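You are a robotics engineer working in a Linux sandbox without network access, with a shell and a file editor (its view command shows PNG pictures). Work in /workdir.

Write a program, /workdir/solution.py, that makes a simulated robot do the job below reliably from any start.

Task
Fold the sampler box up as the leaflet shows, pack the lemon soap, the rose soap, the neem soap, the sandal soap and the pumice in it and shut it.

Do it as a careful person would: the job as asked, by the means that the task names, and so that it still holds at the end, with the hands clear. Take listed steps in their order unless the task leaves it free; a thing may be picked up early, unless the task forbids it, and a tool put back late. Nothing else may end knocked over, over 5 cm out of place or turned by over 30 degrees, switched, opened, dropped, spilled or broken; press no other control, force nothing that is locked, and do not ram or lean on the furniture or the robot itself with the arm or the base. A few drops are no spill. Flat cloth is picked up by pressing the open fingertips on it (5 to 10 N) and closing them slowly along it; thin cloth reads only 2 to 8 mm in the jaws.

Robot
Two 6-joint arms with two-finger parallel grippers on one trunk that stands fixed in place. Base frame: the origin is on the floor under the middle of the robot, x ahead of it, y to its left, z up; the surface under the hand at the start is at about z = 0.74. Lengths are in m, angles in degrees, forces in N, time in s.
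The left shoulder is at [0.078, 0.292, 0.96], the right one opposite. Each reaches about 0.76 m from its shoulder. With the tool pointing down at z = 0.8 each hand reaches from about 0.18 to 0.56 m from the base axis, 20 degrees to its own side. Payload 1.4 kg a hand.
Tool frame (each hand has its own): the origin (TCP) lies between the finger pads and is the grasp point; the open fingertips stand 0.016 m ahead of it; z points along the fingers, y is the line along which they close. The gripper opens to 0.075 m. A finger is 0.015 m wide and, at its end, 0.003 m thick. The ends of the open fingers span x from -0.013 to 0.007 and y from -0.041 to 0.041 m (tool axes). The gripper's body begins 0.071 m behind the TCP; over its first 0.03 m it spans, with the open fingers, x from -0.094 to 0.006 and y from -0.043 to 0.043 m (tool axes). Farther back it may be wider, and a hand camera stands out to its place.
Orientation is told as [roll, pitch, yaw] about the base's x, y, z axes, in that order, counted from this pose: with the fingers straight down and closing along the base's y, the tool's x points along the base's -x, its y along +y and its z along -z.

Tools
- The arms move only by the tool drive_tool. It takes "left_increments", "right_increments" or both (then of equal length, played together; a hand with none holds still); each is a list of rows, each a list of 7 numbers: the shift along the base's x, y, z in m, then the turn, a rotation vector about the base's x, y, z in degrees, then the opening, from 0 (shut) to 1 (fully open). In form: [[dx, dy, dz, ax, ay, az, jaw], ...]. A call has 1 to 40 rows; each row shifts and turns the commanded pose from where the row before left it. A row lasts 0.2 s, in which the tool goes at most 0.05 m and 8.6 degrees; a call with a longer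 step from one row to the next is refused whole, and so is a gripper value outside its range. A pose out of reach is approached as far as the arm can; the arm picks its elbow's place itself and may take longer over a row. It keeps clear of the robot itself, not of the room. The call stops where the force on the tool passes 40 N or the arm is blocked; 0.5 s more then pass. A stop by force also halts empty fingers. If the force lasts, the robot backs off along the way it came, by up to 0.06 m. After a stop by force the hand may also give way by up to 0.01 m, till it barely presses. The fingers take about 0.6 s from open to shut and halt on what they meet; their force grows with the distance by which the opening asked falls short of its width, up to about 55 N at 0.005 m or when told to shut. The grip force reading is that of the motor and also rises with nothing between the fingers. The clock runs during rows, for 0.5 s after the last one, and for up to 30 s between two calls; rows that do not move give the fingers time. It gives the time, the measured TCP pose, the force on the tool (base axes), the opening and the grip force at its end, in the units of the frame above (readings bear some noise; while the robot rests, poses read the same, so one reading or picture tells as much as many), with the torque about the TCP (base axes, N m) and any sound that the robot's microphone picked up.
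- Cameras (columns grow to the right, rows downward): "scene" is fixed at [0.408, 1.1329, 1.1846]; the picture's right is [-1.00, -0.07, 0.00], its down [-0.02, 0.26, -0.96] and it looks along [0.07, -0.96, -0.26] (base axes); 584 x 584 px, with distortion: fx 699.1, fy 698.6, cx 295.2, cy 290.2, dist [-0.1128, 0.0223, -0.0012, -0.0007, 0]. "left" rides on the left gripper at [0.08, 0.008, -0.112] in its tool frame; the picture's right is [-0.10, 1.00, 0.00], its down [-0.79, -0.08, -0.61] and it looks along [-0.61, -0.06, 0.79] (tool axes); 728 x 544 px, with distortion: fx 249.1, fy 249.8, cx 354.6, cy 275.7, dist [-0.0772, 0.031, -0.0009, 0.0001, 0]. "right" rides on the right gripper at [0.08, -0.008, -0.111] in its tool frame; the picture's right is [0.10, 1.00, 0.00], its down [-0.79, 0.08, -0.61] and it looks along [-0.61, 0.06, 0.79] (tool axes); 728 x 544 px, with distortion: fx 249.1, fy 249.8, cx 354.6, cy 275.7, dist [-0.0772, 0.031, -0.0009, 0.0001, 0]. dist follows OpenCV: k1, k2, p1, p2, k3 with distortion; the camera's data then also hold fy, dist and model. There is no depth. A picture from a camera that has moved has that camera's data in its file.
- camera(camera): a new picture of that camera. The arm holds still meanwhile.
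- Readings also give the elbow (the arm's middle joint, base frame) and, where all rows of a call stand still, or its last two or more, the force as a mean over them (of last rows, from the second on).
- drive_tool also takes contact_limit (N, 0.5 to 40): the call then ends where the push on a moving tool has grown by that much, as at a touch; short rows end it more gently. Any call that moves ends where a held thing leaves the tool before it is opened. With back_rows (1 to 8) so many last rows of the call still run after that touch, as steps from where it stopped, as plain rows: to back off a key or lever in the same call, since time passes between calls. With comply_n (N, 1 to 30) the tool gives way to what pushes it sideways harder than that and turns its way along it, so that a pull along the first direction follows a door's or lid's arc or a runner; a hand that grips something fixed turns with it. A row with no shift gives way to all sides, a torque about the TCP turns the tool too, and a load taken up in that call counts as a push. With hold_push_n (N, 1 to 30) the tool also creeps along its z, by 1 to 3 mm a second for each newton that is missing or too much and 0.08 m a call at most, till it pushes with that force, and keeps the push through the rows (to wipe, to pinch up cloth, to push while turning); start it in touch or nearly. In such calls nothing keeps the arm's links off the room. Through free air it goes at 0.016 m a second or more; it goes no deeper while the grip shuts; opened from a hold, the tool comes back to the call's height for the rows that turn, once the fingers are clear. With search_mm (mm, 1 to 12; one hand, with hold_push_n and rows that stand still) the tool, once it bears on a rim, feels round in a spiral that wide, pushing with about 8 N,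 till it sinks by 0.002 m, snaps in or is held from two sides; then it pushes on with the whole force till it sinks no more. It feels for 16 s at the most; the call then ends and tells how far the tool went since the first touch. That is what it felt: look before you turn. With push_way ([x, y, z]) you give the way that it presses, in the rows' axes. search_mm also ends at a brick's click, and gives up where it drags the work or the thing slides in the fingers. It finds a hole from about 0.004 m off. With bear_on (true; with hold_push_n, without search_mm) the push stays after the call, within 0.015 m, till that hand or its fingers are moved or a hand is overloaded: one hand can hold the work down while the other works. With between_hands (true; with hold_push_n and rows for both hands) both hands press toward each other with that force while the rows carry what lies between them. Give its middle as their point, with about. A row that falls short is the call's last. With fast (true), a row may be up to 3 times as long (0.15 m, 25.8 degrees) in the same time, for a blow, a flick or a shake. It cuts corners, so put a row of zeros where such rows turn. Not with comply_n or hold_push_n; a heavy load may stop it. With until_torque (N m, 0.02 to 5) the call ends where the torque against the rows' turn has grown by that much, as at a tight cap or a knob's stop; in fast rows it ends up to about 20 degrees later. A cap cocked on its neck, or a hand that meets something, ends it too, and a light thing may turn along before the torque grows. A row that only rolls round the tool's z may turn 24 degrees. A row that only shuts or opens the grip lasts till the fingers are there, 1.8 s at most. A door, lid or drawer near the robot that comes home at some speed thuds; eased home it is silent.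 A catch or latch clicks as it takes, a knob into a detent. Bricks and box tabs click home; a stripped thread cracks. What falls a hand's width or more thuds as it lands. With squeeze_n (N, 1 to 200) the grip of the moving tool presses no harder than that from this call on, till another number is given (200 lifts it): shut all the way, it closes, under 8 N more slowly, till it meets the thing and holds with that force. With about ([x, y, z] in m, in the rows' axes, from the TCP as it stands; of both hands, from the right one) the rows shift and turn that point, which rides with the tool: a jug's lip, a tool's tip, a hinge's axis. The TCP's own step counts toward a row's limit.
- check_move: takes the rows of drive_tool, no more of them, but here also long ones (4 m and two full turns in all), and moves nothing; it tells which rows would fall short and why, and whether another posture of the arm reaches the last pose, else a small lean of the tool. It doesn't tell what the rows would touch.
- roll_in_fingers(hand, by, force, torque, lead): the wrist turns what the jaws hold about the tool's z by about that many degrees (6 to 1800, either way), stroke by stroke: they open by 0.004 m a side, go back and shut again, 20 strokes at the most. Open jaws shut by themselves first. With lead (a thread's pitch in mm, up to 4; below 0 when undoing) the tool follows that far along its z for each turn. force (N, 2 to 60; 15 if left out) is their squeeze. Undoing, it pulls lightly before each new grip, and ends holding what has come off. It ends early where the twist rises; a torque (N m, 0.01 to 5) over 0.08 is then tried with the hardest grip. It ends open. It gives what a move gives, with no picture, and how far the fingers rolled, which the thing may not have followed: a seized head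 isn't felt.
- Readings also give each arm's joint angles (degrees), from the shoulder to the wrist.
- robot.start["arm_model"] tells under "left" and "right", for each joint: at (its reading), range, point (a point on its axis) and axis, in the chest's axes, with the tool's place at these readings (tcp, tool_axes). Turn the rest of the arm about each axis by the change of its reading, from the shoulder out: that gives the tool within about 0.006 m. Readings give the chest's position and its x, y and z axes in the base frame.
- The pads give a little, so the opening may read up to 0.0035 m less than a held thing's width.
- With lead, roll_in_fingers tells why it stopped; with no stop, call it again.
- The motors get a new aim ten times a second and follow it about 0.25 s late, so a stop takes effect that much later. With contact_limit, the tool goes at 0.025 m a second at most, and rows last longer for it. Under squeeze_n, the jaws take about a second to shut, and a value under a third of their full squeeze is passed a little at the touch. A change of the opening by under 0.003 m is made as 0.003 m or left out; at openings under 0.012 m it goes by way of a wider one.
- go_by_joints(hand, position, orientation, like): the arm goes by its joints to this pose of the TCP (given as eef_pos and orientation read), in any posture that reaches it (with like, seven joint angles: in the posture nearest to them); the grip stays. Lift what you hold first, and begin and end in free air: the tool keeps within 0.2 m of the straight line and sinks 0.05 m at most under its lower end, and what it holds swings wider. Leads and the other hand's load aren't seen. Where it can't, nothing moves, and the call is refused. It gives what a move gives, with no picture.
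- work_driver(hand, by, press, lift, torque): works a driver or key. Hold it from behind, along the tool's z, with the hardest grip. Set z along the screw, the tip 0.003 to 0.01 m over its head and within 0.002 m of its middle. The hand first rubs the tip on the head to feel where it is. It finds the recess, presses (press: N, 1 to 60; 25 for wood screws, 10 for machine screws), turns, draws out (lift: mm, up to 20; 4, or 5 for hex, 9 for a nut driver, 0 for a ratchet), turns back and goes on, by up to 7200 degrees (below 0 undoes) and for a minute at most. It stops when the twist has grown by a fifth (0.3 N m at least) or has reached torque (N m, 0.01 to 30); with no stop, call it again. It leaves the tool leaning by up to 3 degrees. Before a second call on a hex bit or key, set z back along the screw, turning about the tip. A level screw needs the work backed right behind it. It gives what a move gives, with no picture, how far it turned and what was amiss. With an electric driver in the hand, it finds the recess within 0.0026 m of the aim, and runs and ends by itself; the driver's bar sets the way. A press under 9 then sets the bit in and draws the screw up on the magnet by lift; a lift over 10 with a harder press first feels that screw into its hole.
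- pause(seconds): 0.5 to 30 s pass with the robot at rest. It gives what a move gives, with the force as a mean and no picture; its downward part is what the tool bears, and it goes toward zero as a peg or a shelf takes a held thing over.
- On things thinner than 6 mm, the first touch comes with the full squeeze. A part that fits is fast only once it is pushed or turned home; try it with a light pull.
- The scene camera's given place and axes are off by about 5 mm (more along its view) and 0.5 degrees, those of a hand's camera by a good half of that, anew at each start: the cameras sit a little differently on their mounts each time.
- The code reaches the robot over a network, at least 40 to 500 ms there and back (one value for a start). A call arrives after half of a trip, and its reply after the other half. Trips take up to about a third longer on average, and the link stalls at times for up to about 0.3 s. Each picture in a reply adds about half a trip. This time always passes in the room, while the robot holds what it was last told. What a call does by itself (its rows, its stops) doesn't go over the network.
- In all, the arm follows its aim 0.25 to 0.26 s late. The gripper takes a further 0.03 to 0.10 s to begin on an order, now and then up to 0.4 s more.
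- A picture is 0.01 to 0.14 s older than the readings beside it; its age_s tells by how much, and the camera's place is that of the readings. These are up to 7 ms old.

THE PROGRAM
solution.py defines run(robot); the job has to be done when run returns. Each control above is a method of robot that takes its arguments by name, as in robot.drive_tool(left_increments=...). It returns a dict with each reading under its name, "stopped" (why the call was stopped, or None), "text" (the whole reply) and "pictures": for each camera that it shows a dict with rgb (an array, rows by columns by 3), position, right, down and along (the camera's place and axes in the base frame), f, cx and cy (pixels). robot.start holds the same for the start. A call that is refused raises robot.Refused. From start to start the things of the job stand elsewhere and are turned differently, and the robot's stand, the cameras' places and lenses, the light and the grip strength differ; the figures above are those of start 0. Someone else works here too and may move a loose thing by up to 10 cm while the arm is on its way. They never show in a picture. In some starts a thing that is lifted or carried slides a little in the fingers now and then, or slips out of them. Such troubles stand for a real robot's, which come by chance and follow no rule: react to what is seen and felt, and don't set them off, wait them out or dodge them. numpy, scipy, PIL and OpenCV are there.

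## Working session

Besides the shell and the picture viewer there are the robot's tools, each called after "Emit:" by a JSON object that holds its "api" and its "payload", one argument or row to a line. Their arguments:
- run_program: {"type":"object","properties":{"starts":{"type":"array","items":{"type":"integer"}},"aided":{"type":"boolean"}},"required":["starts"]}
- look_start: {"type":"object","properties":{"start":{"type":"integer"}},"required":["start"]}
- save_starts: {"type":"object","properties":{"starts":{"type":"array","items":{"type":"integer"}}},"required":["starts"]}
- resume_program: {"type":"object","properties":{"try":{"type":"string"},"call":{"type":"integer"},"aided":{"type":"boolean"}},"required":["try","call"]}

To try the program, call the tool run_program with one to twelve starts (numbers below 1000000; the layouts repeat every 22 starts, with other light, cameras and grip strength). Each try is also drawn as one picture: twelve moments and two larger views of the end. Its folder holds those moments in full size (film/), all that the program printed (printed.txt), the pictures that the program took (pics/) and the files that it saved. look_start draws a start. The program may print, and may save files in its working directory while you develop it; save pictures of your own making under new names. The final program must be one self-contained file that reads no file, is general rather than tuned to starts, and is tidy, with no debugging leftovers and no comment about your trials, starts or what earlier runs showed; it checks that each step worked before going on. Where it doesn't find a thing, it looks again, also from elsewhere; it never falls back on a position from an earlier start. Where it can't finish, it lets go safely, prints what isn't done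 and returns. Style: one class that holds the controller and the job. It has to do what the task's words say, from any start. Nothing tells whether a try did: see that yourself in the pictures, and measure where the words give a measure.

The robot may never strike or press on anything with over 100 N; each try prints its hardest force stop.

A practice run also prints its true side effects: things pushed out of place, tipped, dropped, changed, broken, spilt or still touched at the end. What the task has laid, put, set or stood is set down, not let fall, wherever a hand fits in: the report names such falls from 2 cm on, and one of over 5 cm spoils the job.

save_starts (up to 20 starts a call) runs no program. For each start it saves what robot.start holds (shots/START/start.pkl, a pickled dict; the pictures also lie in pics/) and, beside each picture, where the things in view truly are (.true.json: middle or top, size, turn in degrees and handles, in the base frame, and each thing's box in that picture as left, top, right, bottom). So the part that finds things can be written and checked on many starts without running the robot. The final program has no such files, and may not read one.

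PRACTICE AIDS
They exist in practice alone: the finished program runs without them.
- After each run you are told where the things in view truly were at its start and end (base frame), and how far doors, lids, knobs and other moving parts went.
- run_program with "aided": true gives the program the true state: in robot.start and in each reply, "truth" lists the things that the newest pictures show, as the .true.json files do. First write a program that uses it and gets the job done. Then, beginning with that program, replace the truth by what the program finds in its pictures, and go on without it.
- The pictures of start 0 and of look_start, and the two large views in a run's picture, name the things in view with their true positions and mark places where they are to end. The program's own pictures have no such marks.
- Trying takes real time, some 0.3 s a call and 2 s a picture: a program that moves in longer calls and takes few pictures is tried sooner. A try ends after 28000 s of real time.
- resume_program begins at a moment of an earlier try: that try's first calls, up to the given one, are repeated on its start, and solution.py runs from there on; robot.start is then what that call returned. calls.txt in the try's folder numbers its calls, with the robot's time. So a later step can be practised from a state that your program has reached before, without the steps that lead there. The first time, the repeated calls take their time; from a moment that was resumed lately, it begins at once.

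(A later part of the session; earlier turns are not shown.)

```bash
cd /workdir && cat prog/e_table.py
```

```text
    # ------------------------------------------------------------ the table

    def find_box(self):
        """Finds the box with the scene camera, else with a hand's camera."""
        if not any(self.recover(self.picture(s), np.arange(-180, 180, 6)) for s in (0, *SIDES)):
            raise RuntimeError('the box is not to be seen')
        self.reframe()

    def survey(self):
        """Looks at the blank from several postures of each hand, which tells the arms' errors, and maps the table."""
        self.find_box()
        views = [self.look(s) for s in (*SIDES, 0)]
        middle = np.clip(self.origin, (340, -90, 0), (370, 90, 0))
        for s in sorted(SIDES, key=lambda s: s * self.read_pose(s)[0][1]):
            self.park(-s)
            for place, R in (((-20, s * 170, 210), upright(0, 5)), ((20, s * 110, 170), upright(0, -25)),
                             ((-10, s * 40, 80), upright(0, 5)), ((-20, s * 30, 130), upright(s * 5, -5, -s * 70)),
                             ((0, s * 40, 80), sideways(s, 38))):
                self.travel(s, Goal(middle + place, R, 75))
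                views.append(self.look(s))
        self.map_table([self.aimed(view) for view in views + [self.look(0)] if view])

    def map_table(self, views):
        """Finds the soaps, the table's near and left edges, and how far each spot is from other things."""
        for name in SOAPS:
            found = [soap for view in views for soap in soaps_in(view, name)[:1] if soap.likely]
            votes = [sum(b.match - 0.6 for b in found if np.linalg.norm(a.place - b.place) < 25) for a in found]
            agreed = [soap for soap, vote in zip(found, votes) if vote > 0.8 * max(votes)]
            if agreed:
                self.soaps[name] = max(agreed, key=lambda soap: soap.whole + soap.match - 0.1 * soap.blur)
        places = np.array([self.origin] + [soap.place for soap in self.soaps.values()])
        near, left = places[:, 0].min(), places[:, 1].max()
        self.near_edge = near - table_reach(views, vec(near, self.origin[1], 0), -EX)
        self.left_edge = left + table_reach(views, vec(self.near_edge + 240, left, 0), EY)
        bare = np.any([bare_table(view) for view in views], 0) | (distance_to(footprint(self.things())) < 19)
        self.clutter = distance_to(~bare & (self.on_table() > 20))
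        self.work_y = min(np.arange(-95, 96, 10.0), key=self.trouble_at)
        self.far = 1 if self.work_y < 0 else -1

    def on_table(self):
        """How far each spot of the map lies inside the table's edges."""
        return np.minimum(GRID[..., 0] - self.near_edge, self.left_edge - GRID[..., 1])

    def stage_x(self, stage, y):
        """How far out the box stands for a stage: clear of the robot, on the table, short of what stands behind it."""
        wanted, least, overhang = {'walls': (358, 350, 107), 'front': (398, 384, 102), 'lid': (378, 368, 100)}[stage]
        while wanted > least and lookup(self.clutter, vec(wanted, y, 0) + BLANK[BLANK[:, 0] > 200]).min() < 10:
            wanted -= 2
        return max(wanted, min(self.near_edge + overhang, 385 if stage == 'walls' else 440))

    def slid(self, x, y, shifted_by, turned_by):
        """The box's origin and axes at these shares of its shift and its turn to a place, lid away from the robot."""
        start, R = self.origin + 52 * self.axes[:, 0], Rz(wrap(self.state[5]) * (1 - turned_by))
        return start + shifted_by * (vec(x + 52, y, 0) - start) - 52 * R[:, 0], R

    def off_work_area(self, y):
        """How far each spot of the map is from where the blank and the fingers will pass."""
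        first, last = self.stage_x('walls', y), self.stage_x('front', y)
        solids = [origin + BLANK @ R.T for origin, R in (self.slid(first, y, t, t) for t in np.linspace(0, 1, 25))]
        solids += [vec(last, y, 0) + BLANK, cuboid((first - 140, last + 120), (y - 150, y + 150), (0,))]
        return distance_to(footprint(solids))

    def in_the_way(self, y):
        area = self.off_work_area(y)
        return [name for name, soap in self.soaps.items()
                if lookup(area, soap_corners(soap)).min() < (10, 3, 3, 0)[min(3, self.laid_aside[name])]]

    def trouble_at(self, y):
        """How awkward it would be to fold the box at this y."""
        x, far_out = self.stage_x('walls', y), self.stage_x('front', y)
        flank = np.array([vec(x + u, y + s * 150, 0) for u in range(-110, 240, 10) for s in SIDES])
        cramped = max(0, y + 150 - self.left_edge) + max(0, 15 - lookup(self.clutter, flank).min())
        stretched = max(0, abs(y) - 70 + 1.5 * (x - 358)) + 0.3 * max(0, 35 - abs(y))
        trouble, area = 10 * cramped + 4 * max(0, 398 - far_out) + stretched, self.off_work_area(y)
        for name in self.in_the_way(y):
            spot, cost = self.free_spot(name, 1 if self.soaps[name].place[1] > y else -1, area)
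            area = np.minimum(area, np.linalg.norm(GRID - spot, axis=2) - 25)
            trouble += 20 + 0.15 * cost
        return trouble

    def drag_blank(self):
        """Slides the flat blank toward its place under a fingertip of each hand, and turns it by up to 55 degrees."""
        def carried(way):
            return [on((self.axes.T @ (origin - self.origin), self.axes.T @ R), way)._replace(axes=way.axes)
                    for origin, R in poses]

        place, heading = (self.stage_x('walls', self.work_y), self.work_y), wrap(self.state[5])
        share = min(1, 55 / max(abs(heading), 1))
        stroke = share * math.hypot(np.linalg.norm(self.slid(*place, 1, 0)[0] - self.origin), 3 * heading)
        # The blank trails the soft wrists, so they go too far and come back.
        poses = [self.slid(*place, t * (1 + 18 / stroke), t * (1 + 48 / stroke)) for t in np.linspace(0, share, 9)]
        poses.append(self.slid(*place, share, share))
        across, obstacles, paths = poses[4][1].T @ EY, self.things()[len(PANELS):], {}
        for s in SIDES:
            postures = [self.axes.T @ upright(s * lean, -pitch) for lean in (20, 30, 40) for pitch in (0, 15, 28)]
            options = [carried(Way(s * 100 * across + 3 * EZ, R, 0, lowest_tip(R))) for R in postures]
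            paths[s] = max(options, key=lambda path: min(5, *(self.ease(s, way, obstacles) for way in path[::8])))
        self.park(-1)
        for s in SIDES:
            self.approach(s, shifted(paths[s][0], z=70))
        self.move({s: [shifted(path[0], z=9)] for s, path in paths.items()})
        self.move({s: [path[0]._replace(push=-9 * EZ)] for s, path in paths.items()}, step=3)
        self.move({s: [way._replace(push=-9 * EZ) for way in path[1:]] for s, path in paths.items()}, step=12)
        self.move({s: [path[-1], shifted(path[-1], z=70)] for s, path in paths.items()})
        self.state[:2], self.state[5] = poses[-1][0][:2], heading * (1 - share)
        self.doubt(10, 5)
        self.reframe()

    def place_blank(self):
        """Brings the blank to where its side walls are folded."""
        for _ in range(8):
            s = max(SIDES, key=lambda s: self.angle('side', s) - 15 * s * self.far)
            off = np.r_[self.origin[:2] - (self.stage_x('walls', self.work_y), self.work_y), wrap(self.state[5])]
            if (np.abs(off) < ((10, 15, 5) if self.folded(('side', s), 55) else (15, 22, 9))).all():
                return
            if self.folded(('side', s), 55):
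                self.grip_side(s, 'walls', 0, 13)
                self.unpinch(s)
            else:
                self.drag_blank()
            if not (self.look(s) or self.look(0)):
                self.find_box()
        raise RuntimeError('the box does not slide to its place')

    # ------------------------------------------------------------ the soaps

    def radial(self, s, place, pitch, roll=0):
        """Tool axes that point away from a hand's shoulder, over a place of the table."""
        return Rz(math.degrees(math.atan2(place[1] - s * 300, place[0] - 60))) @ upright(0, -pitch, roll)

    def hover(self, place, height):
        """Takes the nearer hand to where its camera sees a place of the table. Gives that hand."""
        s = 1 if place[1] > self.origin[1] / 2 else -1
        shoulder = vec(60, s * 300, 0)
        out = vec(*place[:2], 0) - shoulder
        way = self.way_to(shoulder + unit(out) * np.clip(np.linalg.norm(out) - 30, 230, 420) + height * EZ,
                          self.radial(s, place, 20), 75)
        self.park(-s, place)
        self.travel(s, way if self.ease(s, way, self.things()) > 3 else shifted(way, z=230 - height))
        return s

    def in_box(self, place, margin=0):
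        u, v, _ = (place - self.origin) @ self.axes
        return self.locked and abs(u) < 58 + margin and abs(v) < 78 + margin

    def by_box(self, name):
        """Whether a soap lies in the tray or so near it that a wall may hide it."""
        return self.in_box(self.soaps[name].place, 58)

    def peer_at(self, place):
        """Takes a hand close to a place, to where no wall hides it from the camera. Gives that hand."""
        if not self.in_box(place):
            return self.hover(place, 110)
        self.park(self.far)
        self.travel(-self.far, Way(vec(25, 0, 95), upright(0, -5), 75))
        return -self.far

    def seek(self, name):
        """Looks for a soap with the scene camera, then with a hand from above, and from close by where it may lie."""
        for place in (None, (380, 170), (380, -200), (520, 30), (520, -30), (300, -400), (300, 340), None):
            if self.spot(self.hover(place, 210) if place else 0, name):
                return
            if any(self.spot(self.peer_at(sign), name) for sign in self.signs[:2]):
                return
        raise RuntimeError(f'the {name} is not to be seen')

    def spot(self, s, name, *others):
        """Looks for a soap in a new picture, and for others beside it. Gives that soap if it is seen."""
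        view = self.picture(s)
        view.shows_box = self.learn(view)
        if view.shows_box:
            self.reframe()
        return [self.note_soap(self.aimed(view), each) for each in (*others, name)][-1]

    def note_soap(self, view, name):
        """Notes where a picture shows a soap, and whether that is in the box; or else where it may lie."""
        fallen = name in self.not_set_down
        found = [soap for soap in soaps_in(view, name, lambda place: fallen and self.in_box(place, 58))
                 if soap.match > (0.8 if lookup(self.clutter, soap.place) < 8 else 0.45)]
        self.signs = [soap.place for soap in found]
        for soap in found:
            inside = self.in_box(soap.place)
            soap.place[2] = max(soap.place[2], 3 * inside + soap.size[2] / 2)
            soap.corners = (soap_corners(soap) - self.origin) @ self.axes
            expected = self.in_box(soap.place, 58) if fallen else inside and name in self.packed
            if soap.likely or expected and soap.whole and soap.match > 0.55:
                if inside and not view.shows_box:
                    raise RuntimeError('the box is not to be seen')
                self.soaps[name] = soap
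                self.packed.pop(name, None)
                if inside and not fallen:
                    self.packed[name] = self.nearest_slot(soap)
                return soap
        return None

    def nearest_slot(self, soap):
        free = [slot for slot in SLOTS if slot not in self.packed.values()]
        return min(free, key=lambda slot: math.dist(slot[:2], soap.corners.mean(0)[:2]))

    def breadth(self, grip):
        return self.soaps[grip.name].size[0 if grip.by_ends else 1]

    def at_soap(self, grip, place, yaw, slack=None):
        """The hand round a soap whose middle is at a place."""
        jaw = self.breadth(grip) + (slack or (8 if self.in_box(place) else 16))
        return self.way_to(place + 2 * EZ, Rz(yaw) @ upright(0, -grip.pitch), jaw, vec(-4, 0, 9))

    def ease(self, s, way, obstacles):
        """How easily a hand gets to a way point, by its reach and by what it has to keep clear of. Below 0: not."""
        p, R, _ = self.pose(s, way)
        q, margin = inverse(s, p, R)
        if margin < 4:
            return margin - 24
        solids = self.arm(s, q, way.jaw)
        points = np.vstack(solids)
        aside = lookup(self.clutter, points[points[:, 2] < 48]).min(initial=12)
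        beam = clearance(solids + arm_solids(s, q, p, R, way.jaw), [BEAM], 30)
        return min(margin - 4, clearance(solids, obstacles, 12) - 2, beam - 14, 0.7 * aside + 1,
                   np.vstack(solids[10:])[:, 2].min() - 22, 0.1 * (s * p[1] + 210))

    def grips(self, name, obstacles=None):
        """The ways to take a soap. A hand that has missed it ranks lower; on its end it is too tall to pack."""
        def rated(grip):
            way = self.at_soap(grip, soap.place, grip.yaw)
            descent = shifted(way, z=58)._replace(jaw=75), shifted(way, z=30), way
            ease = min(self.ease(grip.s, each, obstacles) for each in descent)
            return grip._replace(ease=ease - 5 * self.missed[name, grip.s] - 20 * (soap.size[2] > 40))

        soap, obstacles = self.soaps[name], obstacles or self.things(but=name)
        if self.in_box(soap.place):
            # The packed soaps give way a little to the tapered fingers.
            obstacles = obstacles[1:] + [soap_corners(self.soaps[other], 2.5) for other in self.packed]
        return [rated(Grip(0, s, name, bool(k % 2), soap.yaw + 90 * k, pitch))
                for s in SIDES for k in range(4) for pitch in (5, 14, 22, 32, 40)]

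    def pick(self, grip):
        """Looks at the soap from close by, takes it and lifts it a little. False if it isn't where it was seen."""
        s, name, soap, cramped = grip.s, grip.name, self.soaps[grip.name], self.by_box(grip.name)
        above = shifted(self.at_soap(grip, soap.place, grip.yaw), z=58)
        self.missed[name, s] += 1
        self.park(-s, soap.place)
        self.travel(s, above if cramped else above._replace(jaw=75))
        seen = self.look(s) and soap if cramped else self.spot(s, name)
        if not seen:
            del self.soaps[name]
        if not seen or np.linalg.norm(seen.place - soap.place) > 20 or abs(wrap(seen.yaw - soap.yaw, 180)) > 20:
            self.missed[name, s] -= 1 if seen else 0.6
            return False
        way = self.at_soap(grip, seen.place, grip.yaw + wrap(seen.yaw - soap.yaw, 180))
        if cramped:
            self.servo({s: [shifted(way, z=24)]}, step=10)
            self.move({s: [way]}, step=4, contact_limit=15)
        else:
            self.move({s: [shifted(way, z=26), shifted(way, z=22)]})
            self.move({s: [way]}, step=10)
        self.move({s: [way._replace(jaw=0)]}, squeeze_n=18)
        if abs(self.width(s) + 1.5 - self.breadth(grip)) > 5:
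            raise RuntimeError(f'the fingers missed the {name}')
        self.held[s], self.missed[name, s] = name, 0
        self.not_set_down.add(name)
        self.rise(s, 62 if cramped else 32)
        return True

    def check_hold(self, s):
        if self.width(s) < 12:
            name = self.held.pop(s)
            del self.soaps[name]
            raise RuntimeError(f'the {name} has slipped out')

    def put(self, grip, way, in_box=False):
        """Carries the soap to a way point, sets it down and looks whether it lies there."""
        s, shut = grip.s, way._replace(jaw=0)
        self.check_hold(s)
        self.travel(s, shifted(shut, z=62 if in_box else 32))
        if in_box:
            if not (self.look(s) or self.look(0)):
                raise RuntimeError('the box is not to be seen')
            self.travel(s, shifted(shut, z=58))
        self.check_hold(s)
        self.move({s: [shifted(shut, z=10)]}, step=20)
        self.move({s: [shifted(shut, z=-1)]}, step=5)
        self.not_set_down.remove(self.held.pop(s))
        above = shifted(way, (25 - way.place[0]) * in_box, 0, 80)._replace(jaw=75)
        self.move({s: [way, way, shifted(way, z=25), shifted(way, z=70), above]}, squeeze_n=200)
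        if in_box:
            self.expect_lid(self.angle('back'), self.angle('lid'), 3)
        if not self.spot(s, grip.name, *(self.packed if in_box else ())):
            del self.soaps[grip.name]

    def free_spot(self, name, s, area):
        """The nearest spot for a soap that a hand reaches well, clear of an area and of all else; and its cost."""
        others = distance_to(footprint(self.things(but=name)))
        room = np.min([self.clutter - 45, 3 * (self.on_table() - 36), others - 50, area - 38, GRID[..., 0] - 255], 0)
        reach = np.linalg.norm(GRID[..., :2] - (60, s * 300), axis=2)
        cost = np.linalg.norm(GRID - self.soaps[name].place, axis=2) + 4 * np.maximum(0, reach - 410)
        cost += 40 * np.maximum(0, -room) - 2 * np.minimum(room, 12) + 4 * np.maximum(0, 220 - reach)
        return GRID[np.unravel_index(cost.argmin(), cost.shape)], cost.min()

    def shift_soap(self, name, area):
        """Lays a soap out of an area, where it is easy to take by its sides and by its ends."""
        def handy(yaw):
            ways = [self.at_soap(grip._replace(by_ends=True), spot, yaw + by) for by in (0, 90, -90)]
            as_held, *crosswise = (self.ease(grip.s, way, obstacles) for way in ways)
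            return min(2, as_held), min(5, as_held, max(crosswise))

        soap = self.soaps[name]
        grip = max(self.grips(name), key=lambda grip: grip.ease - 0.05 * grip.pitch + 0.01 * grip.s * soap.place[1])
        if grip.ease < -1:
            return self.slide_soap(name, area)
        spot, obstacles = self.free_spot(name, grip.s, area)[0] + soap.size[2] / 2 * EZ, self.things(but=name)
        yaw = max(grip.s * vec(0, -30, -90, 30, -45, -60, 45), key=handy)
        if self.pick(grip):
            self.put(grip, self.at_soap(grip, spot, yaw))
            self.laid_aside[name] += 1

    def drag_soap(self, s, way, ahead, length, force):
        """Presses the shut fingertips on a soap's top at a way point, and draws it along."""
        end = shifted(way, *(length * ahead))
        self.rise(s, 0, 0)
        self.move({s: [backed(way, 40), shifted(way, z=14)]})
        self.move({s: [shifted(way, *(by * ahead))._replace(push=force * (pull * ahead - EZ))
                       for by, pull in ((0, 0), (min(5, length), 0.43), (length, 0.43))] + [end]}, step=8)
        self.move({s: [shifted(end, z=20), backed(end, 75)._replace(jaw=75)]})

    def slide_soap(self, name, area):
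        """Slides a soap that can't be taken where it lies, under a fingertip, toward where it can."""
        def stroke(s):
            whole = (spots[s] - self.soaps[name].place) * (1, 1, 0)
            return unit(whole), np.clip(np.linalg.norm(whole) + 10, 40, 90)

        def on_top(s, pitch, roll):
            # Steep fingers hold the soap with their pads; flat ones have to hook over its far edge.
            soap, ahead = self.soaps[name], stroke(s)[0]
            behind = 8 + 0.5 / np.abs(ahead @ Rz(soap.yaw) / soap.size).max() if pitch > 45 else 2
            R = self.radial(s, soap.place, pitch, roll)
            return self.way_to(soap.place + soap.crown * EZ - behind * ahead, R, 0, lowest_tip(R))

        def merit(s, pitch, roll):
            ease = min(self.ease(s, backed(on_top(s, pitch, roll), by), obstacles) for by in (0, 75))
            room = lookup(others, place + np.multiply(*stroke(s)))
            return min(6, ease) + 0.001 * s * place[1] - 0.03 * abs(pitch) + 0.1 * min(0, room - 30)

        place, obstacles = self.soaps[name].place, self.things(but=name)
        spots, others = {s: self.free_spot(name, s, area)[0] for s in SIDES}, distance_to(footprint(obstacles))
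        postures = [posture for posture in product(SIDES, (20, -20, 30, 36, 42, 50, 56, 60), (0, 60, -60, 90, -90))
                    if merit(*posture) > -8]
        if not postures:
            raise RuntimeError(f'the {name} is out of reach')
        posture = max(postures, key=lambda posture: merit(*posture) - 2 * self.missed[name, posture])
        self.missed[name, posture] += 1
        s, self.missed[name, 1], self.missed[name, -1] = posture[0], 0, 0
        self.park(-s, place)
        self.travel(s, backed(on_top(*posture), 75)._replace(jaw=75))
        if self.spot(s, name):
            ahead, length = stroke(s)
            self.drag_soap(s, on_top(*posture), self.axes.T @ ahead, length, 7)
            self.laid_aside[name] += 1
            self.look(s)
        for near in [near for near, soap in self.soaps.items() if np.linalg.norm(soap.place - place) < 150]:
            if near not in self.packed and not self.spot(s, near):
                del self.soaps[near]
        if name in self.soaps and np.linalg.norm(self.soaps[name].place - place) > 20:
            self.missed[name, posture] = 0

    def find_soaps(self):
        for name in SOAPS:
            if name not in self.soaps:
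                self.seek(name)

    def ill_placed(self):
        """The soaps that lie where the box is to be folded, or where they would be hard to take once it stands."""
        box = box_solids(np.r_[self.stage_x('lid', self.work_y), self.work_y, 0, 0, 0, 0, OPEN_BOX])
        names = self.in_the_way(self.work_y) or [
            name for name in self.soaps if self.tackled[name] < 5
            and not any(grip.ease > 2 and grip.pitch < 35 for grip in self.grips(name, box))]
        return sorted(names, key=lambda name: self.soaps[name].place[0])

    def clear_way(self):
        self.find_soaps()
        for name in self.ill_placed()[:1]:
            self.tackled[name] += 1
            self.shift_soap(name, self.off_work_area(self.work_y))

    def jutting(self):
        """The packed soaps that lie where a wing or the flap will come down."""
        return [name for name in self.packed if self.nudged[name] < 3
                and (np.abs(self.soaps[name].corners[:, 1]).max() > 67 or self.soaps[name].corners[:, 0].min() < -51)]

    def nudge(self, name):
        """Slides a soap that lies in the box to its place there."""
        def on_top(pitch):
            R = upright(0, -pitch)
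            return Way(middle + soap.crown * EZ, R, 0, lowest_tip(R))

        soap, box = self.soaps[name], box_solids(self.state)
        middle, slot = soap.corners.mean(0), self.packed.get(name) or self.nearest_slot(soap)
        stroke = vec(*(slot[:2] - middle[:2]), 0)
        s, pitch = max(product(SIDES, (5, 14, 22)), key=lambda how: self.ease(how[0], on_top(how[1]), box[1:]))
        above = shifted(on_top(pitch), 25 - middle[0], 0, 65)._replace(jaw=75)
        self.nudged[name] += 1
        self.missed[name, 1] = self.missed[name, -1] = 0
        self.park(-s)
        self.approach(s, above)
        self.drag_soap(s, on_top(pitch), unit(stroke), np.linalg.norm(stroke) + 2, 4)
        self.move({s: [above]})
        self.doubt(2, 1)
        self.spot(s, *{name, *self.packed})

    def to_pack(self):
        """The soaps that may be packed next. One that has got into the box or against it comes first."""
        self.find_soaps()
        loose = [name for name in SOAPS if name not in self.packed]
        for name in filter(self.by_box, loose):
            place = self.soaps[name].place
            self.strayed[name] += 1
            # Where the fingers find no way round it, it has to stay as it has fallen.
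            if self.strayed[name] > 6 and self.in_box(place):
                self.not_set_down.discard(name)
            if not self.spot(self.peer_at(place), name, *(self.packed if self.in_box(place) else ())):
                del self.soaps[name]
            return [name] if name in self.soaps.keys() - self.packed.keys() else []
        return loose

    def pack_next(self):
        """Packs the soap that is easiest to pack, or else lays one where it will be easy."""
        def in_slot(grip, slot):
            place = self.origin + self.axes @ vec(*slot[:2], 3 + self.soaps[grip.name].size[2] / 2)
            return self.at_soap(grip, place, self.state[5], 4)

        def merit(grip, slot):
            wings = [box[FOLDS.index(('wing', s))] for s in SIDES]
            ease = min(3, grip.ease, self.ease(grip.s, in_slot(grip, slot), ends + wings))
            return ease - 0.1 * grip.pitch + 2.5 * (abs(slot[1]) > 40)

        if self.jutting():
            return self.nudge(self.jutting()[0])
        loose = self.to_pack()
        grips = [grip for name in loose for grip in self.grips(name) if grip.ease > 0]
        free, box = [slot for slot in SLOTS if slot not in self.packed.values()], box_solids(self.state)
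        ends = [box[FOLDS.index(fold)] for fold in ('front', 'inner', 'back', 'lid', 'flap')]
        choices = [(grip, slot) for grip in grips for slot in free if slot[2] == grip.by_ends and grip.pitch < 35
                   and self.ease(grip.s, in_slot(grip, slot), ends) > 0]
        if choices:
            grip, slot = max(choices, key=lambda choice: merit(*choice))
            if self.pick(grip):
                self.put(grip, in_slot(grip, slot), True)
        elif loose and not grips and self.in_box(self.soaps[loose[0]].place):
            self.nudge(loose[0])
        elif loose:
            name = max(grips).name if grips else loose[0]
            beside_box, off_beam = distance_to(footprint(box)) - 25, GRID[..., 0] - 295
            elsewhere = np.linalg.norm(GRID - self.soaps[name].place, axis=2)
            self.shift_soap(name, np.min([beside_box, off_beam, elsewhere], 0))
```

```bash
cd /workdir && cat prog/g_lid.py prog/h_job.py prog/c_find.py
```

```text
    # ------------------------------------------------------------ the lid

    def lid(self):
        """The lid's crease and axes, in the box's axes, as they are estimated."""
        k = FOLDS.index('lid')
        R, origin = [a[k] for a in panel_frames(self.state)]
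        return self.axes.T @ (origin + R @ PANELS[k].crease - self.origin), self.axes.T @ R

    def wing_in(self, s):
        return self.folded(('wing', s), 88)

    def lid_past(self, least):
        return self.sure('back') and self.folded('lid', least - self.angle('back'))

    def expect_lid(self, back, lid, sigma, tipped=0):
        """The tray and the lid have been put this way."""
        self.state[:3] = self.origin + self.axes @ (FRONT_EDGE - Ry(-tipped) @ FRONT_EDGE)
        self.doubt(4, 2, 1.5)
        self.state[2], self.state[4] = (FRONT_EDGE - Ry(-tipped) @ FRONT_EDGE)[2], -tipped
        self.expect('back', back, sigma)
        self.expect('lid', lid, sigma)

    def take_lid(self, s):
        """Tips the tray so that this hand can pinch the lid, and stands the lid upright."""
        back, lid = self.angle('back'), self.angle('lid')
        by_flap, tipped = self.angle('wing', s) > 15, np.clip(90 - back - lid, 0, 45)
        tipping = self.grip_side(-s, 'lid', 0, 17)
        self.move({-s: [tipping(a, 3) for a in np.linspace(0, tipped, 5)]})
        self.expect_lid(back, lid, 3, tipped)

        def grip(frame, jaw=0, out=0, **more):
            if by_flap:
                return flap_grip(s, frame, self.angle('flap'), jaw, out)
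            return wing_grip(s, frame, 0, jaw, out - 32, 52, 55, **more)

        low = np.clip(20 - back - lid, 0, 20)
        self.approach(s, grip(self.lid(), 60, 85, upright_by=low, under=low / 2))
        self.move({s: [grip(self.lid(), 60, upright_by=low, under=low / 2)]})
        back, lid, tipped = self.angle('back'), self.angle('lid'), -self.state[4]
        pinched, raised = max(back, 20 - lid), max(back, 48 - lid)
        self.expect('back', raised - 10, 22)
        self.expect('lid', lid + 10, 12)
        if pinched > back:
            self.move({s: [grip(lid_frame((back + pinched) / 2, lid, tipped), 25, upright_by=low / 2)]})
        self.pinch(s, grip(lid_frame(pinched, lid, tipped)))
        self.move({s: [grip(lid_frame(b, lid, tipped)) for b in np.linspace(pinched, raised, 4)]}, step=12)
        self.unpinch(-s)
        self.travel(-s, Way(vec(-20, -s * 200, 150), sideways(-s, 45, -10), 45))
        # While the back wall leans over the tray, its own crease bends rather than the lid's.
        creasing = (min(90, 114 - tipped), 10, tipped), (90, 10, min(24, tipped)), (90, 10, 0), (90, 32, 0)
        path = [(raised, lid, tipped), *([(62, 28, 0)] if by_flap else creasing)]
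        self.move({s: [grip(lid_frame(*row)) for leg in zip(path, path[1:]) for row in np.linspace(*leg, 4)[1:]]})
        if not by_flap:
            self.pause(3)
            self.move({s: [grip(lid_frame(80, 32)), grip(lid_frame(62, 28))]}, step=15)
        self.expect_lid(59, 30, 3)

    def fold_wing(self, s):
        """Turns a wing in between the fingers, then presses it flat to the lid and lets it spring back to upright."""
        start = self.angle('wing', s)
        if start < 45:
            self.approach(s, wing_grip(s, self.lid(), start, 45, 60))
            frame = self.lid()
            self.expect(('wing', s), 60, 25)
            self.move({s: [wing_grip(s, frame, start, 45)]})
            self.pinch(s, wing_grip(s, frame, start))
            self.move({s: [wing_grip(s, frame, a) for a in np.linspace(start, 105, 9)]})
            self.pause(3)
            self.move({s: [wing_grip(s, frame, 85), wing_grip(s, frame, 62)]}, swing=4)
            self.move({s: [wing_grip(s, frame, *row) for row in ((62, 30), (62, 30), (62, 30, 45), (30, 30, 70))]})
            self.expect_lid(self.angle('back'), self.angle('lid'), 3)

        def finger(v, n, jaw, force=(0, 0)):
            R = Ry(90) @ sideways(s, 60)
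            return on(frame, Way(vec(62, s * v, n), R, jaw, vec(-5, np.sign(R[2, 1]) * jaw / 2, 16),
                                 vec(0, s * force[0], force[1])))

        def face(a, jaw=55, force=0, over=0):
            c, n = cs(a)
            return finger(77 + 28 * c + 1.5 * n, 28 * n + (over - 1.5) * c, jaw, (-force * n, force * c))

        frame = self.lid()
        self.approach(s, finger(135, 22, 55))
        frame = self.lid()
        self.expect(('wing', s), 101, 20)
        self.move({s: [finger(99, 22, 55)]})
        self.move({s: [face(62, 55, 2, 6), face(75, 55, 2, 8), face(90, 55, 2), face(105, 55, 3), face(120, 50, 3),
                       finger(55, 22, 42, (-3, 0)), finger(49, 19, 35, (-2, 0))]}, step=6)
        self.move({s: [finger(49, 13, 21), finger(49, 4, 0)]}, step=4, squeeze_n=200)
        self.pause(4)
        pressed = 4 < self.width(s) < 11
        self.move({s: [finger(52, 11, 16), finger(57, 17, 31), face(125, 45)]}, step=4)
        self.move({s: [face(a, 50) for a in (115, 105, 95, 85)]}, step=3)
        self.move({s: [finger(100, 28, 55), finger(140, 28, 55)]})
        self.expect(('wing', s), *((101, 3) if pressed else (60, 20)))
        self.expect_lid(self.angle('back'), self.angle('lid'), 3)
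        self.look(s)

    def hand_over(self, s):
        """This hand takes the lid by its flap, and the other lets go."""
        self.approach(s, flap_grip(s, self.lid(), 0, 40, 65))
        frame = self.lid()
        self.move({s: [flap_grip(s, frame, 0, 40)]})
        self.pinch(s, flap_grip(s, frame))
        self.move({-s: [wing_grip(-s, frame, 0, jaw, out, 52, 55) for jaw, out in ((30, -32), (30, -32), (30, 55))]})
        self.expect_lid(self.angle('back'), self.angle('lid'), 3)

    def fold_flap(self, s):
        """Turns the flap in between the fingers while the other hand backs the lid, and lets the lid lean back."""
        def frame(t):
            return lid_frame(back + (38 - back) * t, lid + (22 - lid) * t)

        def backing(t, force=0, up=34, v=55, off=1.5):
            R = Ry(90) @ sideways(-s, 57)
            return on(frame(t), Way(vec(up, -s * v, -off), R, 55, vec(-5, -np.sign(R[2, 1]) * 27.5, 16), force * EZ))

        back, lid, start = self.angle('back'), self.angle('lid'), self.angle('flap')
        self.travel(-s, backing(0, 0, 45, 135, 8))
        self.move({-s: [backing(0, 0, 40, 110, 8), backing(0, off=8)]})
        self.expect('flap', 57, 20)
        steps = np.linspace(0, 1, 9)[1:]
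        self.move({s: [flap_grip(s, frame(t), start + (104 - start) * t) for t in steps],
                   -s: [backing(t, 1.2) for t in steps]})
        self.pause(3)
        self.move({s: [flap_grip(s, frame(1), 85), flap_grip(s, frame(1), 64)], -s: [backing(1)]}, swing=4)
        self.move({s: [flap_grip(s, frame(1), 64, 30, out) for out in (0, 0, 60)]})
        self.move({-s: [backing(1, off=8), backing(1, 0, 55, 135, 8)]})
        self.expect_lid(38, 20, 6)

    def fold_lid(self):
        """Stands the back wall up, then folds the wings and the flap in; one hand holds the lid all the while."""
        near, far = -self.far, self.far
        if self.wing_in(near):
            self.take_lid(near)
        else:
            self.take_lid(far)
            self.repeat(lambda: self.wing_in(near), lambda: self.fold_wing(near))
            self.hand_over(near)
        self.repeat(lambda: self.wing_in(far), lambda: self.fold_wing(far))
        self.fold_flap(near)
        for s in SIDES:
            self.expect(('wing', s), 100, 7)
        self.inspect(far)

    def shut_lid(self):
        """One hand brings the lid over by its flap and steers that inside; the other holds the lid, then the box."""
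        s, tips = self.far, finger_points(0, length=0)

        def pushing(R, place, normal, force, off):
            lead = foremost(tips @ R.T, normal) * (1, 0, 1)
            return Way(place - (1.5 + off) * normal - lead, R, 0, TIP, force * normal)

        def on_flap(back, lid, flap, force=0, off=0):
            crease, L = lid_frame(back, lid)
            F, r = L @ Ry(-flap), np.interp(back + lid, (60, 110), (27, 17))
            return pushing(sideways(s, 45, -12), crease + L @ (119.2, s * 12, 0) + r * F[:, 0], F[:, 2], force, off)

        def on_lid(back, lid, force=0, off=0):
            crease, L = lid_frame(back, lid)
            return pushing(sideways(-s, 58, -3), crease + L @ (92, -s * 50, 0), L[:, 2], force, off)

        def fork(lid, flap, inward=0, down=0, up=0, front=None):
            crease, L = lid_frame(89, lid)
            rear = crease + L @ (78, 0, -1.5)
            front = crease + L @ (119.2 * EX + Ry(-flap) @ (27, 0, -1.5)) if front is None else vec(front, 0, 55)
            span = rear - front
            R = sideways(s, 45, -math.degrees(math.atan2(span[2], span[0])))
            return Way((front + rear) / 2 + (0, s * 25, up), R, min(75, np.linalg.norm(span)), vec(4, 0, 16),
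                       (inward, 0, -down))

        def stop(u, z=38, force=0):
            return Way(vec(u, s * 15, z), sideways(-s, 42, 18), 0, TIP, (-force, 0, 0))

        def angles():
            return vec(self.angle('back'), self.angle('lid'), self.angle('flap'))

        self.park(-s)
        self.approach(s, shifted(on_flap(*angles(), off=12), 0, s * 100, 20))
        end = np.maximum(angles() + (0, 0, 8), (74, 42, 0))
        self.move({s: [on_flap(*angles(), off=10)]})
        rows = np.linspace(angles(), end, 9)
        self.move({s: [on_flap(*row, min(1, 0.35 * i)) for i, row in enumerate(rows)]}, step=12)
        self.expect_lid(*end[:2], 10)
        self.expect('flap', end[2], 4)
        self.approach(-s, shifted(on_lid(*end[:2], off=12), 20, -s * 100, 0))
        back, lid, flap = angles()
        if back + lid < 100:
            raise RuntimeError('the lid has slipped from the finger')
        # A stiff lid crease is bent from above, by the flap: a push on the lid would slide the box.
        if back - lid > 50:
            self.servo({s: [on_flap(*row, flap, 1.5) for row in np.linspace((back, lid), (89, 55), 6)[1:]]}, step=8)
            back, lid = 89, 55
        taken = min(back + 3, 89), lid + 4
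        self.move({-s: [on_lid(back, lid, off=30), on_lid(back, lid, off=12), on_lid(back, lid, 0.3)]}, step=20)
        self.move({-s: [on_lid(*taken, 1)], s: [on_flap(back, lid, flap, off=14)]}, step=5)
        self.servo({-s: [on_lid(*row, 1.2) for row in np.linspace(taken, (89, 61), 4)]}, step=8)
        self.expect_lid(88, 60, 10)
        self.expect('flap', end[2] - 8, 4)
        self.approach(s, fork(63, 56, up=35))
        if angles()[:2].sum() < 135:
            raise RuntimeError('the lid has slipped from the finger')
        self.move({s: [fork(63, 56, up=8)]})
        self.move({s: [fork(63, 56, -0.5, 1)]}, step=4)
        self.move({-s: [on_lid(89, 61, off=12), stop(100, 85), stop(88)]})
        self.move({-s: [stop(72, force=0.5)]}, step=6)
        self.expect('lid', 88, 18)
        self.expect('back', 88, 10)
        self.expect('flap', 85, 15)
        self.servo({s: [fork(63, 68, 0.2, 1), fork(64, 80, 1, 1), fork(64, 96, 2, 1), fork(65, 112, 3.2, 1)],
                    -s: [stop(71, force=force) for force in (0.8, 1.4, 2.3, 3.3)]}, step=4)
        self.move({s: [fork(69, 112, 3.2, 1.5), fork(73, 110, 3.2, 1.5), fork(78, 0, 3.2, 3, front=-52)],
                   -s: [stop(71, force=3.3)]}, step=3)
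        self.move({s: [fork(80, 0, 1.5, 3.5, front=-58), fork(82, 0, 0, 3.5, front=-63)],
                   -s: [stop(71, force=1.5)]}, step=1.5)
        self.move({s: [fork(86, 0, 0, 3, front=-69), fork(90, 0, 0, 4, front=-73)]}, step=3)
        self.pause(4)
        self.move({-s: [stop(74), stop(90)]}, step=5)
        self.move({s: [fork(90, 0, front=-74), fork(90, 0, up=15, front=-74)]}, step=3)
        self.rise(s, 70)
        self.rise(-s, 90)
        self.doubt(5, 3)
        self.inspect(s)

    def press_lid(self):
        """Presses the lid's front edge down with two fingertips."""
        s, way = -self.far, Way(vec(-35, 0, 49), upright(), 60)
        self.park(-s)
        self.approach(s, shifted(way, z=90))
        self.expect('lid', 92, 6)
        self.move({s: [shifted(way, z=30), shifted(way, z=10), way._replace(push=-3 * EZ)]}, step=6)
        self.pause(3)
        self.move({s: [shifted(way, z=12)]}, step=3)
        self.rise(s, 80)
        self.inspect(s)

    # ------------------------------------------------------------ the job

    def let_go(self):
        """Sets down what the hands hold, opens them and draws them back."""
        for s in SIDES:
            goal = Goal(*self.read_pose(s), 0)
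            with suppress(*self.mishaps):
                if self.held.get(s) and self.width(s) > 12:
                    self.move({s: [goal._replace(p=goal.p + (8 - self.tip(s)[2]) * EZ)]}, contact_limit=8)
            self.soaps.pop(self.held.pop(s, None), None)
            with suppress(*self.mishaps):
                if self.tip(s)[2] < 200 and np.abs(self.tip(s)[:2]).max() < 200 or self.tip(s)[2] < 60:
                    self.unpinch(s, max(self.width(s) + 12, 25 * (self.width(s) > 1.2)))
        self.doubt(6, 3, 1)
        if self.locked:
            self.expect_lid(self.angle('back'), self.angle('lid'), 15)

    def achieve(self, what, done, act, tries=6):
        """Acts until a step is seen to be done, and tells whether it is."""
        for _ in range(tries):
            try:
                self.fetch_tray()
                if done():
                    return True
                act()
            except self.mishaps as trouble:
                print(f'Trouble while trying to {what}: {trouble}')
                self.let_go()
                with suppress(*self.mishaps):
                    self.inspect(-self.far)
        return done()

    def steps(self):
        """The job: for each step what it is, how to tell that it is done, and how to do it."""
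        yield 'find the box', lambda: self.work_y is not None, self.survey
        yield 'make room', lambda: len(self.soaps) == len(SOAPS) and not self.ill_placed(), self.clear_way, 20
        for s in SIDES:
            yield f'fold the {HAND[s]} side up', lambda: self.folded(('side', s), 83), lambda: self.raise_side(s)
        for end in SIDES:
            for s in SIDES:
                yield (f"fold the {HAND[s]} {'back' if end > 0 else 'front'} ear in",
                       lambda: self.folded(('ear', s, end), 78), lambda: self.fold_ear(s, end))
        yield 'crease the front wall', lambda: self.folded('front', 11), lambda: self.crease_wall('front')
        yield 'lock the front wall', lambda: self.locked, self.lock_front
        yield 'crease the back wall', lambda: self.lid_past(11), lambda: self.crease_wall('back')
        yield 'fold the lid', lambda: all(map(self.wing_in, SIDES)) and self.folded('flap', 40), self.fold_lid
        yield ('pack the soaps and the pumice',
               lambda: len(self.packed) == len(SOAPS) and not self.jutting(), self.pack_next, 28)
        yield 'shut the lid', lambda: self.lid_past(165), self.shut_lid
        yield 'press the lid home', lambda: self.lid_past(176), self.press_lid

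    def work(self):
        steps = self.steps()
        for step in steps:
            if not self.achieve(*step):
                print('Not done:', '; '.join(what for what, *_ in (step, *steps)))
                break
        for s in SIDES:
            with suppress(*self.mishaps):
                self.park(s)


def run(robot):
    BoxFolder(robot).work()
CELL = 4
GRID = table_grid(CELL)


def find_fingertips(view, p, R, jaw):
    """Where the camera sees the open fingertips, less where they should be, in the tool's axes; or None."""
    pixels = []
    for s in SIDES:
        x, y = project(view, (p + R @ vec(4, s * (jaw / 2 + 1), 16))[None])[0][0].astype(int) - (22, 20)
        patch = cv2.resize(view.grey[y:y + 50, x:x + 44], None, fx=4, fy=4, interpolation=cv2.INTER_CUBIC)
        finger, ground = np.percentile(patch[-30:], 10), min(np.median(patch[:30]), np.percentile(patch[:120], 40))
        labels = cv2.connectedComponents((patch < (finger + ground) / 2).astype(np.uint8))[1]
        label = np.bincount(labels[-1][labels[-1] > 0], minlength=1).argmax()
        ys, xs = np.nonzero(labels == label)
        if label == 0 or ys.min() < 8 or ground - finger < 25 or np.ptp(xs[ys < ys.min() + 12]) > 34:
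            return None
        pixels.append((x + (xs[ys < ys.min() + 8].mean() + 0.5) / 4 - 0.5, y + ys.min() / 4 - 0.5))
    a, b = rays(view, pixels)
    far = np.linalg.lstsq(np.c_[a, -b], R[:, 1] * (jaw + 3.5), rcond=None)[0]
    return R.T @ (view.eye + (a * far[0] + b * far[1]) / 2 - p) - vec(5.6, 0, 15.5)


def table_reach(views, middle, outward):
    """How far the table reaches from a point on it in a direction: to the straight step that most pictures show."""
    reach, along = np.arange(6, 400, 3), np.arange(-220, 220, 5)
    grid = middle + reach[:, None, None] * outward + along[:, None] * np.cross(EZ, outward)
    total, count = 0, 0
    for view in views:
        light, seen = from_above(view, np.log(view.grey + 10), grid)
        tint = from_above(view, np.hypot(view.warm, view.leafy), grid)[0]
        plain = (seen & (tint < 0.05))[:-4] & seen[4:] & (from_above(view, view.card, grid)[0] < 0.5)[4:]
        total += (np.clip(np.abs(light[4:] - light[:-4]) - 0.02, 0, 0.1) * plain).sum(1)
        count += plain.sum(1)
    step = np.convolve(total / (count + 30), np.ones(3) / 3, 'same')
    return reach[2 + np.argmax(step > 0.75 * step.max())] + 3


def bare_table(view):
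    """The cells of the table's map where a picture shows plain table."""
    light = np.log(view.grey + 10)
    even = cv2.morphologyEx(light, cv2.MORPH_GRADIENT, np.ones((3, 3))) < 0.16
    plain = even & (np.hypot(view.warm, view.leafy) < 0.05)
    bare, seen = from_above(view, plain.astype(np.float32), GRID)
    return cv2.morphologyEx((seen & (bare > 0.9)).astype(np.uint8), cv2.MORPH_OPEN, np.ones((7, 7)))


def cells(points):
    index = np.round((points[..., :2] - GRID[0, 0, :2]) / CELL).astype(np.int32)
    return np.clip(index, 0, np.array(GRID.shape[:2], np.int32) - 1)


def footprint(solids):
    """The cells of the table's map that lie under the solids."""
    mask = np.zeros(GRID.shape[:2], np.uint8)
    for solid in solids:
        cv2.fillConvexPoly(mask, cv2.convexHull(cells(solid)[:, ::-1].copy()), 1)
    return mask > 0


def distance_to(mask):
    return cv2.distanceTransform((~mask).astype(np.uint8), cv2.DIST_L2, 5) * CELL


def lookup(table, points):
    return table[tuple(np.moveaxis(cells(points), -1, 0))]


# Each soap's hue, how far that may stray, and its least and its usual saturation.
SOAPS = {'lemon soap': (22, 9, 0.1, 0.33), 'rose soap': (-46, 11, 0.04, 0.15), 'neem soap': (88, 22, 0.05, 0.2),
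         'sandal soap': (-8, 6, 0.13, 0.35), 'pumice': (-127, 22, 0.04, 0.16)}
SOAP_SIZE = vec(52, 34, 18)
LABEL = np.array([[0.43 * cs(a)[0], 0.41 * cs(a)[1], 0.5] for a in range(0, 360, 20)])
BLOCK = cuboid(*[(-0.5, 0.5)] * 3)
# How a soap rests: with its label up, or tipped onto the label, a side or an end.
LABEL_UP, TIPPED = np.eye(3), [Rx(180), Rx(90), Rx(-90), Ry(90), Ry(-90)]


def soap_corners(soap, inset=0):
    return soap.place + (BLOCK * (soap.size - 2 * inset)) @ Rz(soap.yaw).T


def colour_map(view, name):
    """How much each pixel has a soap's colour."""
    hue, stray, least, usual = SOAPS[name]
    saturation = np.hypot(view.warm, 1.155 * view.leafy)
    least = least * np.where(cv2.blur(view.grey, (3, 3)) < 55, 1.35, 1)
    off = np.abs(wrap(np.degrees(np.arctan2(1.155 * view.leafy, view.warm)) - hue))
    strong = np.clip((saturation - least) / (0.28 * usual), 0, 1) * (saturation < 1.9 * usual)
    return np.clip((stray - off) / 3 + 1, 0, 1) * strong


def fit_soap(view, colour, pixel, rest, propped):
    """The soap that rests this way, near this pixel, whose picture best overlaps the colour.

    A propped soap may lie aslant and off the table."""
    place = on_plane(view, [pixel], np.abs(rest[2]) @ SOAP_SIZE / 2)[0]
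    (x, y), depth = [a[0] for a in project(view, place[None])]
    half = int(60 * view.focal[0] / depth) + 4
    corner = np.maximum(0, [int(x) - half, int(y) - half])
    window = np.s_[corner[1]:int(y) + half, corner[0]:int(x) + half]
    seen = view.screen[window] > depth
    patch = colour[window] * seen
    shape, toward_eye = np.vstack([BLOCK * (SOAP_SIZE - 1.2), LABEL * SOAP_SIZE]), unit(view.eye - place)

    def posed(guess):
        nearer, *slant = guess[3:] if len(guess) > 3 else (0, 0, 0)
        return vec(*guess[:2], place[2]) + 2 * nearer * toward_eye, 2 * guess[2], turn(3 * vec(*slant, 0)) @ rest

    def overlap(guess, label=True):
        middle, yaw, slant = posed(guess)
        R = Rz(yaw) @ slant
        pixels = np.round((project(view, middle + shape @ R.T)[0] - corner + 0.5) * 48 - 8).astype(np.int32)
        drawn = np.zeros(3 * np.array(patch.shape), np.uint8)
        cv2.fillConvexPoly(drawn, cv2.convexHull(pixels[:8]), 255, cv2.LINE_8, 4)
        if label and (view.eye - middle) @ R[:, 2] > SOAP_SIZE[2] / 2:
            cv2.fillConvexPoly(drawn, pixels[8:], 0, cv2.LINE_8, 4)
        drawn = cv2.resize(drawn, patch.shape[::-1], interpolation=cv2.INTER_AREA) * seen / 255
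        return 1 - np.abs(drawn - patch).sum() / (drawn.sum() + patch.sum() + 1)

    def improved(guess, step, tries):
        simplex = guess + step * np.eye(len(guess) + 1, len(guess), -1)
        options = dict(initial_simplex=simplex, maxfev=tries, xatol=0.2, fatol=1e-3)
        return minimize(lambda g: -overlap(g), guess, method='Nelder-Mead', options=options).x

    best = improved(max((improved(vec(*place[:2], yaw / 2), 7, 20) for yaw in (0, 45, 90, 135)), key=overlap), 3, 70)
    if propped:
        best = improved(max((improved(np.r_[best, 0, 0, 0], step, 150) for step in (6, -6)), key=overlap), 2, 150)
    middle, yaw, slant = posed(best)
    soap = SimpleNamespace(place=middle, yaw=wrap(yaw, 180), size=np.abs(slant) @ SOAP_SIZE, match=overlap(best),
                           crown=0.5 / np.abs(slant[2] / SOAP_SIZE).max(), blur=depth / view.focal[0])
    showing = in_sight(view, *project(view, middle + shape @ (Rz(yaw) @ slant).T))
    soap.whole = showing.all()
    soap.likely = soap.whole and soap.match > 0.83
    if rest is LABEL_UP:
        soap.likely = showing[8:].mean() > 0.7 and soap.match > max(0.68, overlap(best, False))
    return soap


def soaps_in(view, name, may_lean=lambda place: False):
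    """What may be the soap of this name, told by its colour, its size and its pale label; the likeliest first."""
    colour = colour_map(view, name)
    mask = cv2.morphologyEx((colour > 0.8).astype(np.uint8), cv2.MORPH_OPEN, np.ones((2, 2)))
    found = []
    for outline in cv2.findContours(cv2.dilate(mask, np.ones((3, 3))), cv2.RETR_EXTERNAL, cv2.CHAIN_APPROX_SIMPLE)[0]:
        pixel = (outline[:, 0].min(0) + outline[:, 0].max(0)) / 2
        place = on_plane(view, [pixel], 9)[0]
        area = cv2.contourArea(cv2.convexHull(outline))
        blur = (place - view.eye) @ view.axes[:, 2] / view.focal[0]
        if area > 60 and 400 < area * blur ** 2 < 7000 and 100 < place[0] < 850 and abs(place[1]) < 560:
            propped = blur < 1.3 and may_lean(place)
            fits = [fit_soap(view, colour, pixel, LABEL_UP, propped)]
            if fits[0].match < 0.78 and blur < 2.2:
                fits += [fit_soap(view, colour, pixel, rest, propped) for rest in TIPPED]
            found += fits
    return sorted(found, key=lambda soap: soap.likely + soap.match, reverse=True)
```

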